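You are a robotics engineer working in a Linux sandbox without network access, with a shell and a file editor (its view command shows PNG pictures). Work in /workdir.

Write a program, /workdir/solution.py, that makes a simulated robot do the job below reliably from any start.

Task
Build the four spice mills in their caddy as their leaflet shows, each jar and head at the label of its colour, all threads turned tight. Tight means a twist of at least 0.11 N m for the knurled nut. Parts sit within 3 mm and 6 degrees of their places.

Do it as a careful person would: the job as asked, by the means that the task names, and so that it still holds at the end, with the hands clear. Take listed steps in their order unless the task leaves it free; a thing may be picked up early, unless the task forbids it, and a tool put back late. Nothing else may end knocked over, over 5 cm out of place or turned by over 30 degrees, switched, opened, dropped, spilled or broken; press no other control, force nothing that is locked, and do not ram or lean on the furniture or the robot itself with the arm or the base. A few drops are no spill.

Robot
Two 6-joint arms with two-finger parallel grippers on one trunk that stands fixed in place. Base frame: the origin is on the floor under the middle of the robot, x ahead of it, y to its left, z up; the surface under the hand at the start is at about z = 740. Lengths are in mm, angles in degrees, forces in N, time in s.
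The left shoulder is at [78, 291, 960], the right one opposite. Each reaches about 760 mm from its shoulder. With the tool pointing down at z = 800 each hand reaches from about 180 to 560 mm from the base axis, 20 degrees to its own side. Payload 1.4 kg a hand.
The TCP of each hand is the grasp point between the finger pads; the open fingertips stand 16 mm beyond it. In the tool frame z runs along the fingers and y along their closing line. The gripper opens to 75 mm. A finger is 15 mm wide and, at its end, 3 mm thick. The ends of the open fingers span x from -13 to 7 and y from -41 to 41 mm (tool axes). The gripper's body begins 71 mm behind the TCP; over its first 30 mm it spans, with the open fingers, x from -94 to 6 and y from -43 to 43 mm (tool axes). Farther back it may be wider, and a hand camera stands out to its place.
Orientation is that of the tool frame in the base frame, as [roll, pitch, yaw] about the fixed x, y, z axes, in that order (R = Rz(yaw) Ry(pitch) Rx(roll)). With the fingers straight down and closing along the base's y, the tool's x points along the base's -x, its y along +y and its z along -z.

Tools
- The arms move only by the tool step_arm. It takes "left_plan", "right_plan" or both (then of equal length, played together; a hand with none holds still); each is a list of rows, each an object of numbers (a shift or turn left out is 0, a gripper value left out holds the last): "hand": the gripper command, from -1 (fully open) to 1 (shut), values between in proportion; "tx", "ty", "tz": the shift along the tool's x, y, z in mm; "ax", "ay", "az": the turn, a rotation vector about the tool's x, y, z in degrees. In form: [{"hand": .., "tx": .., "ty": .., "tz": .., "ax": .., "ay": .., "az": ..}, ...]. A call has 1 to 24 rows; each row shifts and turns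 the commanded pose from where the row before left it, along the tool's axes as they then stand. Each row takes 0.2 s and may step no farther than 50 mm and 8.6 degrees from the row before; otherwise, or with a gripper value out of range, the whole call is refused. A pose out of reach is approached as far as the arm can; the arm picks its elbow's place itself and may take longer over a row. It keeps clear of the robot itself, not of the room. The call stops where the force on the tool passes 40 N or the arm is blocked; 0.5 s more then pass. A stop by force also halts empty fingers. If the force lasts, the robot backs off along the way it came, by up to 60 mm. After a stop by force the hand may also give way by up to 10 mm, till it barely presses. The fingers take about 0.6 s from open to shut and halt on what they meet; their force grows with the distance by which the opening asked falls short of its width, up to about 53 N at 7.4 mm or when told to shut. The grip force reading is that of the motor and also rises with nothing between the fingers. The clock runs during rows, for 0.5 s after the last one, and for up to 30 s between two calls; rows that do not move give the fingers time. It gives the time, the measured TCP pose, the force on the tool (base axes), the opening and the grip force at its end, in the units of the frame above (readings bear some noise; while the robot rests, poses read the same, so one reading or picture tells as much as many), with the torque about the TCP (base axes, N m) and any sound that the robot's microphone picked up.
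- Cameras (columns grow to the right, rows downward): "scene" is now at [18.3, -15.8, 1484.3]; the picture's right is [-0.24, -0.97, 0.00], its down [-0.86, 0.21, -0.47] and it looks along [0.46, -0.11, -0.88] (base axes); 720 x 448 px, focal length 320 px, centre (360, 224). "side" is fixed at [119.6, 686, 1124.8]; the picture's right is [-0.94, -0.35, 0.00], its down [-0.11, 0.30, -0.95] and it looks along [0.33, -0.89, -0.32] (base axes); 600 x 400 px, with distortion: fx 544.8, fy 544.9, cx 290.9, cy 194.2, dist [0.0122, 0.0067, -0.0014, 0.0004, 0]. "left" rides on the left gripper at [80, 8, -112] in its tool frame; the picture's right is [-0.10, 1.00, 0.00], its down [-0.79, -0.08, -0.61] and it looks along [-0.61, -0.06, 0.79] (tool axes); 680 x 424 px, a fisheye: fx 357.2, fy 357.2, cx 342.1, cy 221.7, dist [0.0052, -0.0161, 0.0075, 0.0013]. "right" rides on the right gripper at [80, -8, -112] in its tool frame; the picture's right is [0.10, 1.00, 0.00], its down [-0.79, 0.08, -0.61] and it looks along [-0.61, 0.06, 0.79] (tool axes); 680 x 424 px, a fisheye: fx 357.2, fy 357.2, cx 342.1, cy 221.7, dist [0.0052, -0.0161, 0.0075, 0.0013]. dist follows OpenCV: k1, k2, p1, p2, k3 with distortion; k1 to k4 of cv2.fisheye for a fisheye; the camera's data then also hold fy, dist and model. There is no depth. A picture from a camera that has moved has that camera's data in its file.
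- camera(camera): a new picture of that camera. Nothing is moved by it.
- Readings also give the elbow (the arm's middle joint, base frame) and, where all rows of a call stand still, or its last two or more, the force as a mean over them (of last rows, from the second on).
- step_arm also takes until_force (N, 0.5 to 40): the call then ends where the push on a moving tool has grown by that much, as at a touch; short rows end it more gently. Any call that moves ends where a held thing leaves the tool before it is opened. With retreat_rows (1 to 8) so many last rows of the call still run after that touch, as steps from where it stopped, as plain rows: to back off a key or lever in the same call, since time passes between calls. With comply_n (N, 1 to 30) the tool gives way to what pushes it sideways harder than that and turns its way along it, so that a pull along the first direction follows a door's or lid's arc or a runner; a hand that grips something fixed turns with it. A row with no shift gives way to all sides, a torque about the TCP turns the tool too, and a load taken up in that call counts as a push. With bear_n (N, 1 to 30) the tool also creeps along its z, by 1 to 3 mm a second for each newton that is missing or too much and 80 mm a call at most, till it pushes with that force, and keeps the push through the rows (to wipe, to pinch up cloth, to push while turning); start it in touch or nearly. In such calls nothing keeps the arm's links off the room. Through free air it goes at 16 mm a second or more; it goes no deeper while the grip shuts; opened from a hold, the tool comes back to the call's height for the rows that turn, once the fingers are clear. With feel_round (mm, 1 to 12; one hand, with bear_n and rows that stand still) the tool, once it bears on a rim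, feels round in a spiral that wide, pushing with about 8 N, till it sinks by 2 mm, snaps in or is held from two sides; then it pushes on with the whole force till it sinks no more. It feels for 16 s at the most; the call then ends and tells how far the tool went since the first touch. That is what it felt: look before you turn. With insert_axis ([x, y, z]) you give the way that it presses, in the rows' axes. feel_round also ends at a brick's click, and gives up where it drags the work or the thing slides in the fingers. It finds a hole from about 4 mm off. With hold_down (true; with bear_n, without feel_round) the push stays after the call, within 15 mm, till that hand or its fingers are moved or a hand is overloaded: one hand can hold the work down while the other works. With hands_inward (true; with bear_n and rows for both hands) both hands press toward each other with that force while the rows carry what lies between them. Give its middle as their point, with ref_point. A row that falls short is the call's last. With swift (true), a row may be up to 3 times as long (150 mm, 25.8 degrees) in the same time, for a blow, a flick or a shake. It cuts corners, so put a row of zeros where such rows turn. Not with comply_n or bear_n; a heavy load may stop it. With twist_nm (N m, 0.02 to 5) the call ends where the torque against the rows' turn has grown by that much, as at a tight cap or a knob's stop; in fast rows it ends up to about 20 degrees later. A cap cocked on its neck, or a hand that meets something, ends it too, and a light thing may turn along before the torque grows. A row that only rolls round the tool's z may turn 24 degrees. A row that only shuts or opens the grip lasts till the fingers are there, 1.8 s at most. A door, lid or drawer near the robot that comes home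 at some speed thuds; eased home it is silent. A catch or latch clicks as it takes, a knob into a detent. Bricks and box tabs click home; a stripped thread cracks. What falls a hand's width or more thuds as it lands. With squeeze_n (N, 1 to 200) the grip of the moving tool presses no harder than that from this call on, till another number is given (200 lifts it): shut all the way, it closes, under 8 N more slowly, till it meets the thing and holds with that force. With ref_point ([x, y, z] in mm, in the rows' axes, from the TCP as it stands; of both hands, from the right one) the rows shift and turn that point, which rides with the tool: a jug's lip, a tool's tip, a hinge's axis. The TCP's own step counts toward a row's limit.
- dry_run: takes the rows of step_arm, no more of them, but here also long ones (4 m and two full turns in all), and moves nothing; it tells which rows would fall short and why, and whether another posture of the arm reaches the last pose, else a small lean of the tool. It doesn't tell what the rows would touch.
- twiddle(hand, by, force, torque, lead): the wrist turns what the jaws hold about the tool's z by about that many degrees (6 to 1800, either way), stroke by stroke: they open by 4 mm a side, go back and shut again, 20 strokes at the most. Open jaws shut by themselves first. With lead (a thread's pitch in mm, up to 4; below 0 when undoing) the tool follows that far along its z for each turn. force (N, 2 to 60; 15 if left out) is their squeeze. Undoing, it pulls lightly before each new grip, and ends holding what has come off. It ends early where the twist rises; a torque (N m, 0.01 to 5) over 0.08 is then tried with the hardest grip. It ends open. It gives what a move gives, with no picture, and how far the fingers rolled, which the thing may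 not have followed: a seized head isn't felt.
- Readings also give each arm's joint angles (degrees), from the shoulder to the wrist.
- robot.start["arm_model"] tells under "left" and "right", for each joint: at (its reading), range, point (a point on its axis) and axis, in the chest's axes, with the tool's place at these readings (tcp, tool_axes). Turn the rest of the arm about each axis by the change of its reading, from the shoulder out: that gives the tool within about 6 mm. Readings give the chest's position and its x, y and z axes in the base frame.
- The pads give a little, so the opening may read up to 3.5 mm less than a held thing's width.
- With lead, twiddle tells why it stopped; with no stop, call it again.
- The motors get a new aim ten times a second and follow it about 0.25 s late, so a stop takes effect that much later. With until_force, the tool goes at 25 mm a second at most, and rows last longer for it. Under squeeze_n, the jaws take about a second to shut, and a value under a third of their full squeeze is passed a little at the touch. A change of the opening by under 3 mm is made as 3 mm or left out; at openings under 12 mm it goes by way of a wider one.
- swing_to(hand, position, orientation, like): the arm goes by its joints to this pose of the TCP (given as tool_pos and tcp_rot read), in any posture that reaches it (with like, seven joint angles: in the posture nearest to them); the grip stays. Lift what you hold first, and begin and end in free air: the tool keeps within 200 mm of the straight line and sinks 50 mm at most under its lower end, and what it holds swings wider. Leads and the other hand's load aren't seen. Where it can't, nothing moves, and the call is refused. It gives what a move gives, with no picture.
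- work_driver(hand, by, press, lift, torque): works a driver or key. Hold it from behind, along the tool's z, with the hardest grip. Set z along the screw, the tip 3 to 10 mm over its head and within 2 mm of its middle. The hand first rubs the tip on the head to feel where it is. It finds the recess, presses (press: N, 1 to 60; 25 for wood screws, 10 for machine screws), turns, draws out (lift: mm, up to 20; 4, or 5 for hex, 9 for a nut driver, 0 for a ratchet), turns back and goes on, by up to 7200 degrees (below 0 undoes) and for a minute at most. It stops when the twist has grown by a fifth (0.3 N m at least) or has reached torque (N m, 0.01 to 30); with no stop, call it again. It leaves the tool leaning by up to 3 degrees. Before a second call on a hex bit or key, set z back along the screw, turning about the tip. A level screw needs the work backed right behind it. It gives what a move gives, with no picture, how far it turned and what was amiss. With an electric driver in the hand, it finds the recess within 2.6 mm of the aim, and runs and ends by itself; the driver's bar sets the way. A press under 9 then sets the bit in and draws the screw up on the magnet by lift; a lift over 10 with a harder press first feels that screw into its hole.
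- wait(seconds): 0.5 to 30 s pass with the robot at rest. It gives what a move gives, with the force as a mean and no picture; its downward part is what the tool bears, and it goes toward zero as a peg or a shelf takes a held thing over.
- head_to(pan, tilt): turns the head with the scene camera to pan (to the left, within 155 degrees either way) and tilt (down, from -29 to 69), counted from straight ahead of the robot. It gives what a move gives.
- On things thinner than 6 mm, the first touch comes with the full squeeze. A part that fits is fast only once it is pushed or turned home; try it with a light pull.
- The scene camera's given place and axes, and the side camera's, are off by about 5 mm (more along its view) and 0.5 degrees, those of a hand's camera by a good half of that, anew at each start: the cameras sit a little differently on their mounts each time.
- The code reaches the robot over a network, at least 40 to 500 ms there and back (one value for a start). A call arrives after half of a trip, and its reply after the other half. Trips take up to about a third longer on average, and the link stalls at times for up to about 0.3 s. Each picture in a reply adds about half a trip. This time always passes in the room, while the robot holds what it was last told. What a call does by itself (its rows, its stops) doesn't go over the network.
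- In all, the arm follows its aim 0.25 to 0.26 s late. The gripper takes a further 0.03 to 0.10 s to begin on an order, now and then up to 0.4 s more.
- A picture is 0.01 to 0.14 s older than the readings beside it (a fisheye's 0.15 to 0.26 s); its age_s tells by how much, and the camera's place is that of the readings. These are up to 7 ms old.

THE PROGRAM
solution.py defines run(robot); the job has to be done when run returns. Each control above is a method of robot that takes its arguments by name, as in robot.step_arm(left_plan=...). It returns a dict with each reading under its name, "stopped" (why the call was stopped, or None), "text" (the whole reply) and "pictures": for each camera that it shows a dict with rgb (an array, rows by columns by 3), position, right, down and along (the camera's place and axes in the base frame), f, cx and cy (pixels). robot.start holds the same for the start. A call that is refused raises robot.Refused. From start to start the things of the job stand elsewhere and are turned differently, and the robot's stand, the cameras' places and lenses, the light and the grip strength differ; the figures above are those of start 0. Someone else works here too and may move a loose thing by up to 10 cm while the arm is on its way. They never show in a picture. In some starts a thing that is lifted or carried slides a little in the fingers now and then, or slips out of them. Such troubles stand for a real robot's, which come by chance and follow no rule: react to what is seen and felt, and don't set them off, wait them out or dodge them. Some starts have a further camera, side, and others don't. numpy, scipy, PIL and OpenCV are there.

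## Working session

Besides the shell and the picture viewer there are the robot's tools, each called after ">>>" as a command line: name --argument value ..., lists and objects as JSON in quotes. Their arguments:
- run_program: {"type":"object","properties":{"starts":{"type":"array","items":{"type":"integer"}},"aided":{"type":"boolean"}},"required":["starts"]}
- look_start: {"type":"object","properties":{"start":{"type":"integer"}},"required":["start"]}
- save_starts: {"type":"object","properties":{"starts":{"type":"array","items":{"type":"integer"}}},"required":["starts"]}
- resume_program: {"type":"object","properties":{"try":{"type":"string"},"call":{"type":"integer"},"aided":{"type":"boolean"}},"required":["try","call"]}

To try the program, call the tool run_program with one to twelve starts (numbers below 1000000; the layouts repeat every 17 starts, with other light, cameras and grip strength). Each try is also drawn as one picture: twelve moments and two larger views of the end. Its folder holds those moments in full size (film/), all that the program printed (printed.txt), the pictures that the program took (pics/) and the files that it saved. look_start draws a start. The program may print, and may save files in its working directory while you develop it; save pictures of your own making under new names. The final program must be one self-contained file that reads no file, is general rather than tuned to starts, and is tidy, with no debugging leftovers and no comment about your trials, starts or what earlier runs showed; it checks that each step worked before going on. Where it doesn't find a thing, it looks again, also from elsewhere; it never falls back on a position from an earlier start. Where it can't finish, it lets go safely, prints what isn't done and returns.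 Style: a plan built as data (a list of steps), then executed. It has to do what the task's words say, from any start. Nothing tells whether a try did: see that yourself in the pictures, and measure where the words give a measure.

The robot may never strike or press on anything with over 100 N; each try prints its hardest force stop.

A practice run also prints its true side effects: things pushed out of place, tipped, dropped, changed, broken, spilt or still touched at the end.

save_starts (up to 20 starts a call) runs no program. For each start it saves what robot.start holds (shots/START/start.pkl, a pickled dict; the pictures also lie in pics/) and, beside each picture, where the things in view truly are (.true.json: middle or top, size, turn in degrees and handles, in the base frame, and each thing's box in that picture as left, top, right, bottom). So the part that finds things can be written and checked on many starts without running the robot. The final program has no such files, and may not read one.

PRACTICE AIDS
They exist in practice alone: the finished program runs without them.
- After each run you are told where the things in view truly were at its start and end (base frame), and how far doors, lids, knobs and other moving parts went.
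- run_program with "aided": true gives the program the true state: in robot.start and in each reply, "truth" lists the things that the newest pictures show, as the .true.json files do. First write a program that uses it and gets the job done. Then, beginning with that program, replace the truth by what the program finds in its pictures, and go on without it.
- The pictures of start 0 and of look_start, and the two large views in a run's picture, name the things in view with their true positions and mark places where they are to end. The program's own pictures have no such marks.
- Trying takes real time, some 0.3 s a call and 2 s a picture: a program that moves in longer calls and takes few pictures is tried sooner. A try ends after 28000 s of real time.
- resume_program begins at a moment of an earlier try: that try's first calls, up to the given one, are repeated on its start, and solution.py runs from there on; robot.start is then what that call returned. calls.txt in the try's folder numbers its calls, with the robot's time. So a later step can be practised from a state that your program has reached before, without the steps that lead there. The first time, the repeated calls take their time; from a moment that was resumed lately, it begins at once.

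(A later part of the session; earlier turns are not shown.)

```bash
cd /workdir && ls -la . src dev && cat build.sh && wc -l src/*.py
```

```text
.:
total 124
drwxr-xr-x 10 agent agent  4096 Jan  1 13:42 .
drwxr-xr-x 22 root  root   4096 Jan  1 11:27 ..
drwxr-xr-x  2 agent agent  4096 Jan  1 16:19 __pycache__
-rwxr-xr-x  1 agent agent   187 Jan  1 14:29 build.sh
drwxr-xr-x  2 agent agent  4096 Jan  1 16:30 dev
-rw-r--r--  1 agent agent   593 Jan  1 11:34 mont.py
drwxr-xr-x  2 agent agent  4096 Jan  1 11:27 pics
drwxr-xr-x 42 agent agent  4096 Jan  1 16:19 runs
drwxr-xr-x 19 agent agent  4096 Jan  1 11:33 shots
-rw-r--r--  1 agent agent 64327 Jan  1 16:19 solution.py
drwxr-xr-x  2 agent agent  4096 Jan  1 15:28 src
drwxr-xr-x  3 agent agent  4096 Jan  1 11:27 start0
-rw-r--r--  1 agent agent   785 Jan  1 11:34 tab.py
drwxr-xr-x  2 agent agent  4096 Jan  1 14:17 v

dev:
total 224
drwxr-xr-x  2 agent agent 4096 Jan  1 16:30 .
drwxr-xr-x 10 agent agent 4096 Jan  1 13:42 ..
-rw-r--r--  1 agent agent  650 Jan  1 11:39 an1.py
-rw-r--r--  1 agent agent  680 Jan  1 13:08 an3.py
-rw-r--r--  1 agent agent  431 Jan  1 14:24 b1.py
-rw-r--r--  1 agent agent 4866 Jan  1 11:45 ba0.py
-rw-r--r--  1 agent agent 2137 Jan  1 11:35 base0.py
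-rw-r--r--  1 agent agent  795 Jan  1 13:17 cal1.py
-rw-r--r--  1 agent agent 4144 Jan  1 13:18 cal2.py
-rw-r--r--  1 agent agent 1305 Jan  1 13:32 cal3.py
-rw-r--r--  1 agent agent  706 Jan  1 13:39 cal4.py
-rw-r--r--  1 agent agent 1489 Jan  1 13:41 cal5.py
-rw-r--r--  1 agent agent 1624 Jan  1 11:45 cam.py
-rw-r--r--  1 agent agent 1407 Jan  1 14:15 d1.py
-rw-r--r--  1 agent agent 1348 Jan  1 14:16 d2.py
-rw-r--r--  1 agent agent  924 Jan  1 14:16 d3.py
-rw-r--r--  1 agent agent 3313 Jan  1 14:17 d4.py
-rw-r--r--  1 agent agent  907 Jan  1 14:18 d5.py
-rw-r--r--  1 agent agent 1092 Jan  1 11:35 e1.py
-rw-r--r--  1 agent agent 2490 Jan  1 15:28 e10.py
-rw-r--r--  1 agent agent 1887 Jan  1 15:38 e11.py
-rw-r--r--  1 agent agent 2022 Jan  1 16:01 e12.py
-rw-r--r--  1 agent agent 1214 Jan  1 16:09 e13.py
-rw-r--r--  1 agent agent 1066 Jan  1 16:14 e14.py
-rw-r--r--  1 agent agent 1860 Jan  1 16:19 e15.py
-rw-r--r--  1 agent agent 1644 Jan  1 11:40 e2.py
-rw-r--r--  1 agent agent 1791 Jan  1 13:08 e3.py
-rw-r--r--  1 agent agent 1492 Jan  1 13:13 e4.py
-rw-r--r--  1 agent agent 1956 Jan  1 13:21 e5.py
-rw-r--r--  1 agent agent 3025 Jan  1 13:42 e6.py
-rw-r--r--  1 agent agent  266 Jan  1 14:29 e7.py
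-rw-r--r--  1 agent agent 1925 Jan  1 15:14 e8.py
-rw-r--r--  1 agent agent 2519 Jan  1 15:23 e9.py
-rw-r--r--  1 agent agent  588 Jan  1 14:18 f1.py
-rw-r--r--  1 agent agent 1393 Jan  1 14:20 f2.py
-rw-r--r--  1 agent agent 2959 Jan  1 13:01 fit0.py
-rw-r--r--  1 agent agent  774 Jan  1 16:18 fr1.py
-rw-r--r--  1 agent agent  610 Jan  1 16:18 fr2.py
-rw-r--r--  1 agent agent 1398 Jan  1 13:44 g1.py
-rw-r--r--  1 agent agent  700 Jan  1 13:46 g2.py
-rw-r--r--  1 agent agent 1324 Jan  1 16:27 h1.py
-rw-r--r--  1 agent agent  591 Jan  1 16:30 h2.py
-rw-r--r--  1 agent agent 2727 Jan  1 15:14 head.py
-rw-r--r--  1 agent agent 1953 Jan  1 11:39 kin.py
-rw-r--r--  1 agent agent  972 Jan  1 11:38 kin0.py
-rw-r--r--  1 agent agent 2653 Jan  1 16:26 lib.py
-rw-r--r--  1 agent agent  748 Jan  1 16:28 m1.py
-rw-r--r--  1 agent agent  866 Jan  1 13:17 o1.py
-rw-r--r--  1 agent agent  426 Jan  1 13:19 o2.py
-rw-r--r--  1 agent agent 1667 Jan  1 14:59 p1.py
-rw-r--r--  1 agent agent  919 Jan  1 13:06 plot.py
-rw-r--r--  1 agent agent 1361 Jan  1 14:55 s1.py
-rw-r--r--  1 agent agent  509 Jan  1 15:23 sn.py
-rw-r--r--  1 agent agent  572 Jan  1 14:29 t1.py

src:
total 84
drwxr-xr-x  2 agent agent  4096 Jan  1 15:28 .
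drwxr-xr-x 10 agent agent  4096 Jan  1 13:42 ..
-rw-r--r--  1 agent agent  5320 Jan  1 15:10 10_geom.py
-rw-r--r--  1 agent agent 12168 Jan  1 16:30 20_arm.py
-rw-r--r--  1 agent agent  5189 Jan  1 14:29 30_calib.py
-rw-r--r--  1 agent agent  4259 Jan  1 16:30 40_shapes.py
-rw-r--r--  1 agent agent 11601 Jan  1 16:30 45_find.py
-rw-r--r--  1 agent agent  4050 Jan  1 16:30 50_room.py
-rw-r--r--  1 agent agent  5554 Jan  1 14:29 55_plan.py
-rw-r--r--  1 agent agent  9911 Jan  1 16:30 60_job.py
-rw-r--r--  1 agent agent  3118 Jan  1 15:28 70_skills.py
#!/bin/bash
# build.sh dev/eN.py : experiment = dev helpers + library + experiment's run()
cd /workdir; cat dev/head.py src/[1-8]*.py "$@" > solution.py; python -m py_compile solution.py
  126 src/10_geom.py
  244 src/20_arm.py
   87 src/30_calib.py
  100 src/40_shapes.py
  226 src/45_find.py
   79 src/50_room.py
  107 src/55_plan.py
  177 src/60_job.py
   66 src/70_skills.py
 1212 total
```

```bash
cd /workdir && cat src/10_geom.py src/20_arm.py
```

```text
import itertools

import cv2
import numpy as np
from scipy import ndimage, sparse
from scipy.optimize import linear_sum_assignment
from scipy.spatial.transform import Rotation

DEG = np.pi / 180
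UP = np.array([0.0, 0.0, 1.0])


# ---------------------------------------------------------------- geometry

def turn(vector):
    """Rotation matrices of rotation vectors (radians)."""
    vector = np.array(vector, float)
    return Rotation.from_rotvec(vector.reshape(-1, 3)).as_matrix().reshape(vector.shape + (3,))


def turn_of(matrix):
    return Rotation.from_matrix(matrix).as_rotvec()


def wrap(angle, period=2 * np.pi):
    return (angle + period / 2) % period - period / 2


def unit(v):
    return v / (np.linalg.norm(v, axis=-1, keepdims=True) + 1e-12)


def about_z(angle):
    return turn(np.multiply.outer(angle, UP))


def lattice(*axes):
    return np.stack(np.meshgrid(*axes, indexing="ij"), -1).reshape(-1, len(axes))


def span(half, step):
    return np.arange(-int(half / step), int(half / step) + 1) * step


def attitude(yaw, lean=0.0):
    """Tool axes for fingers that point down, lean toward the heading `yaw` and close level."""
    yaw, lean = np.broadcast_arrays(yaw, lean)
    angles = np.stack([yaw, np.pi - lean], -1)
    return Rotation.from_euler("ZY", angles).as_matrix()


class Chain:
    """Kinematics of one arm, from the robot's own arm model."""

    SQUARE = np.radians([0, 0, 90, 90, 90, 0])

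    def __init__(self, start, side):
        model = start["arm_model"][side]
        self.joints = [i for i, axis in enumerate(model["axis"]) if any(axis)]
        self.limits = np.radians(np.array(model["range"])[self.joints])
        self.zero = np.radians(np.array(model["at"])[self.joints])
        chest = np.array(start["chest position"], float)
        self.points = np.array(model["point"])[self.joints] + chest
        self.axes = unit(np.array(model["axis"])[self.joints])
        self.tcp = np.array(model["tcp"]) + chest
        self.tilt, self.shift = np.eye(3), np.zeros(3)
        self.tool = Rotation.from_matrix(np.array(model["tool_axes"]).T).as_matrix()
        tcp, tool, points, axes = self.frames(self.SQUARE)
        self.tcp, self.tool, self.points, self.axes = tcp, tool.round(), points, axes.round()
        self.zero = self.SQUARE
        self.points[:, 1] = self.tcp[1] = points[0, 1]
        self.signs = self.axes.sum(1)
        wrist = np.array([points[5, 0], points[0, 1], points[4, 2]])
        self.wrist = self.tool.T @ (wrist - self.tcp)
        self.drop = points[3, 2] - wrist[2]

    def frames(self, q):
        """TCP, tool axes, joint points and joint axes at joint angles q."""
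        steps = turn(self.axes * (q - self.zero)[:, None])
        rot, shift, points, axes = self.tilt, self.shift, [], []
        for point, axis, step in zip(self.points, self.axes, steps):
            points.append(rot @ point + shift)
            axes.append(rot @ axis)
            shift = shift + rot @ (point - step @ point)
            rot = rot @ step
        return rot @ self.tcp + shift, rot @ self.tool, np.array(points), np.array(axes)

    def pose(self, q):
        return self.frames(q)[:2]

    def jacobian(self, q):
        tcp, _, points, axes = self.frames(q)
        return np.vstack([np.cross(axes, tcp - points).T, axes.T])

    def solve(self, tcp, rot):
        """Joint angles for one pose or many; not a number where out of reach."""
        base, shoulder, elbow, pitch = self.points[:4]
        tcp, rot = (tcp - self.shift) @ self.tilt, self.tilt.T @ rot
        wrist = tcp + rot @ self.wrist - base
        heading = np.arctan2(wrist[..., 1], wrist[..., 0])
        local = turn(-heading[..., None] * UP) @ rot @ self.tool.T
        bend = np.arctan2(local[..., 0, 2], local[..., 2, 2])
        sway = -np.arcsin(np.clip(local[..., 1, 2], -1, 1))
        roll = np.arctan2(local[..., 1, 0], local[..., 1, 1])
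        out = np.hypot(wrist[..., 0], wrist[..., 1]) + self.drop * np.sin(bend) - (shoulder - base)[0]
        up = wrist[..., 2] + self.drop * np.cos(bend) - (shoulder - base)[2]
        upper, fore = np.linalg.norm(elbow - shoulder), np.linalg.norm(pitch - elbow)
        kink = np.arctan2((pitch - elbow)[0], (pitch - elbow)[2])
        with np.errstate(invalid="ignore"):
            fold = np.arccos((out ** 2 + up ** 2 - upper ** 2 - fore ** 2) / (2 * upper * fore))
        lift = np.arctan2(out, up) - np.arctan2(fore * np.sin(fold), upper + fore * np.cos(fold))
        angles = [heading, lift, fold - kink, wrap(bend - lift - fold + kink), sway, roll]
        return self.SQUARE + np.stack(angles, -1) * self.signs

    def weight(self, q, load=0.0):
        """Torque (N m) that gravity puts on each joint, with `load` kg in the hand."""
        tcp, rot, points, axes = self.frames(q)
        wrist = tcp + rot @ self.wrist
        lumps = [((points[1] + points[2]) / 2, 1.4, 2), ((points[2] + points[3]) / 2, 1.0, 3),
                 ((points[3] + wrist) / 2, 0.45, 4), (wrist + 20 * rot[:, 2], 0.4, 5),
                 (wrist + rot @ [15, 0, 75], 0.7, 6), (tcp, load, 6)]
        lever = np.cross(axes, UP)
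        torque = np.zeros(6)
        for place, mass, carried_by in lumps:
            torque[:carried_by] += 9.81e-3 * mass * ((place - points) * lever).sum(1)[:carried_by]
        return torque


# ---------------------------------------------------------------- cameras

def hand_pieces(width):
    """Corners (tool frame) of the convex pieces of the gripper that its camera sees."""
    finger = np.array([(4.5, 0, 16.5), (4.5, 3, 16.5), (-9, 0, 16.5), (-9, 3, 16.5), (-36, 0, -23), (4.5, 11, -12)])
    root = np.array([(4.5, 0, -12), (4.5, 11, -12), (-36, 0, -23), (4.5, 25, -50), (4.5, 28, -66), (4.5, 0, -66), (-75, 0, -56)])
    body = np.array([(x, y, z) for x in (-90, 5) for y in (-62, 62) for z in (-63, -110)], float)
    return [(piece + [0, width / 2, 0]) * [1, side, 1] for piece in (finger, root) for side in (1, -1)] + [body]


class View:
    """A picture with its lens and the camera's place."""

    def __init__(self, picture, place=None, axes=None):
        self.rgb = picture["rgb"]
        self.focal = np.array([picture["f"], picture.get("fy", picture["f"])])
        self.centre = np.array([picture["cx"], picture["cy"]])
        self.fisheye = picture["dist"] if picture.get("model") == "fisheye" else None
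        given = np.array([picture["right"], picture["down"], picture["along"]]).T
        self.place = np.array(picture["position"]) if place is None else place
        self.axes = Rotation.from_matrix(given).as_matrix() if axes is None else axes

    def bent(self, angle):
        k, square = self.fisheye, angle * angle
        return 1 + square * (k[0] + square * (k[1] + square * (k[2] + square * k[3])))

    def pixels(self, local):
        """Pixels of points given in the camera's axes."""
        if self.fisheye is None:
            return local[..., :2] / np.maximum(local[..., 2:], 1e-6) * self.focal + self.centre
        radius = np.hypot(local[..., 0], local[..., 1]) + 1e-9
        angle = np.arctan2(radius, local[..., 2])
        return local[..., :2] * (angle * self.bent(angle) / radius)[..., None] * self.focal + self.centre

    def project(self, points):
        return self.pixels((np.asarray(points) - self.place) @ self.axes)

    def bearings(self, pixels):
        """Unit rays, in the camera's axes, through pixels."""
        flat = (np.asarray(pixels, float) - self.centre) / self.focal
        radius = np.linalg.norm(flat, axis=-1, keepdims=True) + 1e-12
        angle = np.arctan(radius) if self.fisheye is None else radius
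        for _ in range(0 if self.fisheye is None else 5):
            angle = radius / self.bent(angle)
        return np.concatenate([flat * np.sin(angle) / radius, np.cos(angle)], -1)

    def edges(self):
        if not hasattr(self, "field"):
            self.field = edge_field(self.rgb)
        return self.field

    def clear(self):
        """Mask of the picture's part that the hand does not cover."""
        if not hasattr(self, "mask"):
            self.mask = np.zeros(self.rgb.shape[:2], np.uint8)
            self.mask[3:-3, 3:-3] = 255
            for piece in hand_pieces(self.width):
                corners = piece[:, None] + np.linspace(0, 1, 6)[:, None, None, None] * (piece - piece[:, None])
                pixels = self.project(self.tcp + corners.reshape(-1, 3) @ self.tool.T)
                cv2.fillPoly(self.mask, [cv2.convexHull(pixels.round().astype(np.int32))], 0)
            self.mask = cv2.erode(self.mask, np.ones((7, 7), np.uint8))
        return self.mask

    def shows(self, pixels):
        return sample(self.clear(), pixels.reshape(-1, 1, 2) if pixels.ndim < 3 else pixels).reshape(pixels.shape[:-1]) > 127

    def on_level(self, pixels, height):
        rays = self.bearings(pixels) @ self.axes.T
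        return self.place + rays * (height - self.place[2]) / rays[..., 2:]


# ---------------------------------------------------------------- arms

STRAIGHT = 13.8 * DEG


class Trouble(Exception):
    """A step went otherwise than planned."""


class Arm:
    """One arm, steered by where its hand truly is: offsets, sag, play and friction are allowed for."""

    STICK = np.radians([0.45, 1.3, 0.95, 1.25, 0.95, 0.75])
    SAG = np.radians([0.0, 0.04, 0.07, 0.35, 0.52, 0.35])
    PLAY = np.radians([0.18, 0.1, 0.06, 0.08, 0.16, 0.1])
    PLAY_WIDTH = np.radians([0.1, 0.4, 0.4, 0.5, 0.4, 0.3])

    def __init__(self, robot, side):
        self.robot, self.side = robot, side
        self.motors = Chain(robot.start, side)
        self.chain = Chain(robot.start, side)
        self.offsets = np.zeros(6)
        self.ahead, self.behind = self.STICK.copy(), -self.STICK
        self.read(robot.start)
        self.command = self.q.copy()
        self.aim = self.reading
        outward = 1 if side == "left" else -1
        self.aside = np.array([260.0, 470 * outward, 1010]), attitude(0.3 * outward, 15 * DEG)
        camera = View(robot.start["pictures"][side])
        tcp, rot = self.reading
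        self.mount = rot.T @ (camera.place - tcp), rot.T @ camera.axes

    def read(self, reply):
        self.reply = reply
        rot = Rotation.from_euler("xyz", reply[self.side + "_tcp_rot"], degrees=True).as_matrix()
        self.reading = np.array(reply[self.side + "_tool_pos"], float), rot
        self.q = self.motors.solve(*self.reading)
        self.width = reply[self.side + "_grip_width"]

    def yielding(self, q, lag):
        """How far the links stand from the motors' readings, apart from the fixed offsets."""
        return self.SAG * self.chain.weight(q) - self.PLAY * np.tanh(lag / self.PLAY_WIDTH)

    def links(self):
        return self.q + self.offsets + self.yielding(self.q, self.command - self.q)

    def pose(self):
        return self.chain.pose(self.links())

    def look(self):
        tcp, rot = self.pose()
        picture = self.robot.camera(camera=self.side)["pictures"][self.side]
        view = View(picture, tcp + rot @ self.mount[0], rot @ self.mount[1])
        view.side, view.width, view.joints = self.side, self.width, self.links() - self.offsets
        view.tcp, view.tool = tcp, rot
        view.raw = self.q, self.command - self.q  #DEV
        return view

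    def send(self, commands, hand=None, **options):
        """Play joint commands as rows of the tool."""
        rows, last = [], self.command
        for command in commands:
            (here, now), (there, then) = self.motors.pose(last), self.motors.pose(command)
            parts = int(max(np.linalg.norm(there - here) / 42, np.linalg.norm(turn_of(now.T @ then)) / DEG / 7.5)) + 1
            for share in np.arange(1, parts + 1) / parts:
                tcp, rot = self.motors.pose(last + (command - last) * share)
                step = np.r_[self.aim[1].T @ (tcp - self.aim[0]), turn_of(self.aim[1].T @ rot) / DEG]
                rows.append(dict(zip(("tx", "ty", "tz", "ax", "ay", "az"), step.tolist())))
                self.aim = tcp, rot
            last = command
        if hand is not None:
            rows[0]["hand"] = float(hand)
        self.command = last
        for first in range(0, len(rows), 24):
            self.read(self.robot.step_arm(**{self.side + "_plan": rows[first:first + 24]}, **options))
            why = self.reply["stopped"] or next((key for key in self.reply if "out of reach" in key), None)
            if why:
                note('STOP', self.reply['text'])  #DEV
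                self.hold_still()
                raise Trouble(f"the {self.side} arm was stopped: {why}")

    def hold_still(self):
        """Make the pose that the motors read the commanded one."""
        self.command, self.aim = self.q.copy(), self.reading
        angles = Rotation.from_matrix(self.aim[1]).as_euler("xyz", degrees=True)
        try:
            self.read(self.robot.swing_to(hand=self.side, position=self.aim[0].tolist(), orientation=angles.tolist(),
                                          like=self.reply[self.side + "_joint angles"]))
        except self.robot.Refused:
            pass

    def follow(self, path, hand=None, free=True, **options):
        """Draw the links along a path of true joint angles; in free air, learn how far each joint trails."""
        commands, last, lag, way = [], self.links(), self.command - self.q, np.zeros(6)
        for goal in path:
            moving = np.abs(goal - last) > 0.03 * DEG
            way = np.where(moving, np.sign(goal - last), way)
            lag = np.where(moving, np.where(way > 0, self.ahead, self.behind), lag)
            last = np.where(moving, goal, last)
            commands.append(last - self.offsets - self.yielding(last, lag) + lag)
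        self.send(commands, hand, **options)
        if free:
            change = np.clip(self.command - self.q - lag, -0.6 * DEG, 0.6 * DEG) * np.abs(way)
            self.ahead = np.clip(self.ahead + change * np.where(way > 0, 0.9, 0.4), 0.2 * self.STICK, 2.2 * self.STICK)
            self.behind = np.clip(self.behind + change * np.where(way < 0, 0.9, 0.4), -2.2 * self.STICK, -0.2 * self.STICK)

    def sweep(self, *goals, hand=None):
        """Go through true joint angles, all joints together, and ease into the last."""
        path = [self.links()]
        for goal in goals:
            count = int(np.abs(goal - path[-1]).max() / DEG / 5) + 1
            path += list(np.linspace(path[-1], goal, count + 1)[1:])
        before, end = path[-2:]
        self.follow(path[1:-1] + [end + (before - end) * share for share in (0.4, 0.12, 0, 0)], hand, free=False)

    def ranges(self):
        """The least and the greatest true joint angles that can be commanded with the elbow well bent."""
        low, high = self.chain.limits.T + self.offsets + np.array([[3], [-3]]) * DEG
        low[2] = STRAIGHT + self.offsets[2] + 12 * DEG
        return low, high

    def reaches(self, q, margin=3.0):
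        low, high = self.ranges()
        return ((q > low + margin * DEG) & (q < high - margin * DEG)).all(-1)

    def joints_for(self, tcp, rot):
        q = self.chain.solve(tcp, rot)
        if not self.reaches(q, 0.0).all():
            raise Trouble(f"a pose lies out of the {self.side} arm's reach")
        return q

    def glide(self, tcp, rot, pace=8.0, free=True):
        """Go straight to a true pose, `pace` mm a row, and ease into it."""
        here, now = self.pose()
        swing = turn_of(rot @ now.T)
        count = int(max(np.linalg.norm(tcp - here), np.linalg.norm(swing) * 150) / pace) + 1
        shares = np.r_[np.arange(1, count), count - 0.3, count, count][:, None] / count
        self.follow(self.joints_for(here + shares * (tcp - here), turn(shares * swing) @ now), free=free)

    def miss(self, place, rot, point):
        """How far a point of the tool is from a place (mm), and the tool from some axes (degrees)."""
        here, now = self.pose()
        return np.r_[place - here - now @ point, turn_of(rot @ now.T) / DEG]

    def steer(self, place, rot, point, free=True, pace=1.2):
        """One short move of a point of the tool to a place, by only those joints that are worth their jitter."""
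        q, scale = self.links(), 1 / np.array([0.5, 0.5, 1.0, 1.2, 1.2, 2.0])
        error = self.miss(place, rot, point)
        slopes = self.chain.jacobian(q)
        slopes[:3] += np.cross(slopes[3:].T, self.pose()[1] @ point).T
        slopes[3:] /= DEG
        slopes, wanted, choices = slopes * scale[:, None], error * scale, []
        for used in lattice(*[(0, 1)] * 6)[1:]:
            step = np.linalg.lstsq(slopes * used, wanted, rcond=None)[0]
            jitter = used * np.where(step * (self.command - self.q) > 0, 0.08, 0.17) * DEG
            choices.append((((wanted - slopes @ step) ** 2).sum() + ((slopes * jitter) ** 2).sum(), step))
        step = min(choices, key=lambda choice: choice[0])[1]
        count = int(np.linalg.norm(error[:3]) / pace) + 2
        self.follow(q + step * np.minimum(np.arange(1, count + 2) / count, 1)[:, None], free=free)

    def settle(self, place, rot, point, within=(0.7, 0.7, 1.2, 1.5, 1.5, 2.5), tries=4):
        for _ in range(tries):
            if (np.abs(self.miss(place, rot, point)) < within).all():
                break
            self.steer(place, rot, point)

    def open(self, width):
        self.send([self.command] * 2, hand=np.clip(1 - width / 37.5, -1, 1))

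    def shut(self, force):
        self.send([self.command] * 2, hand=1, squeeze_n=force)
```

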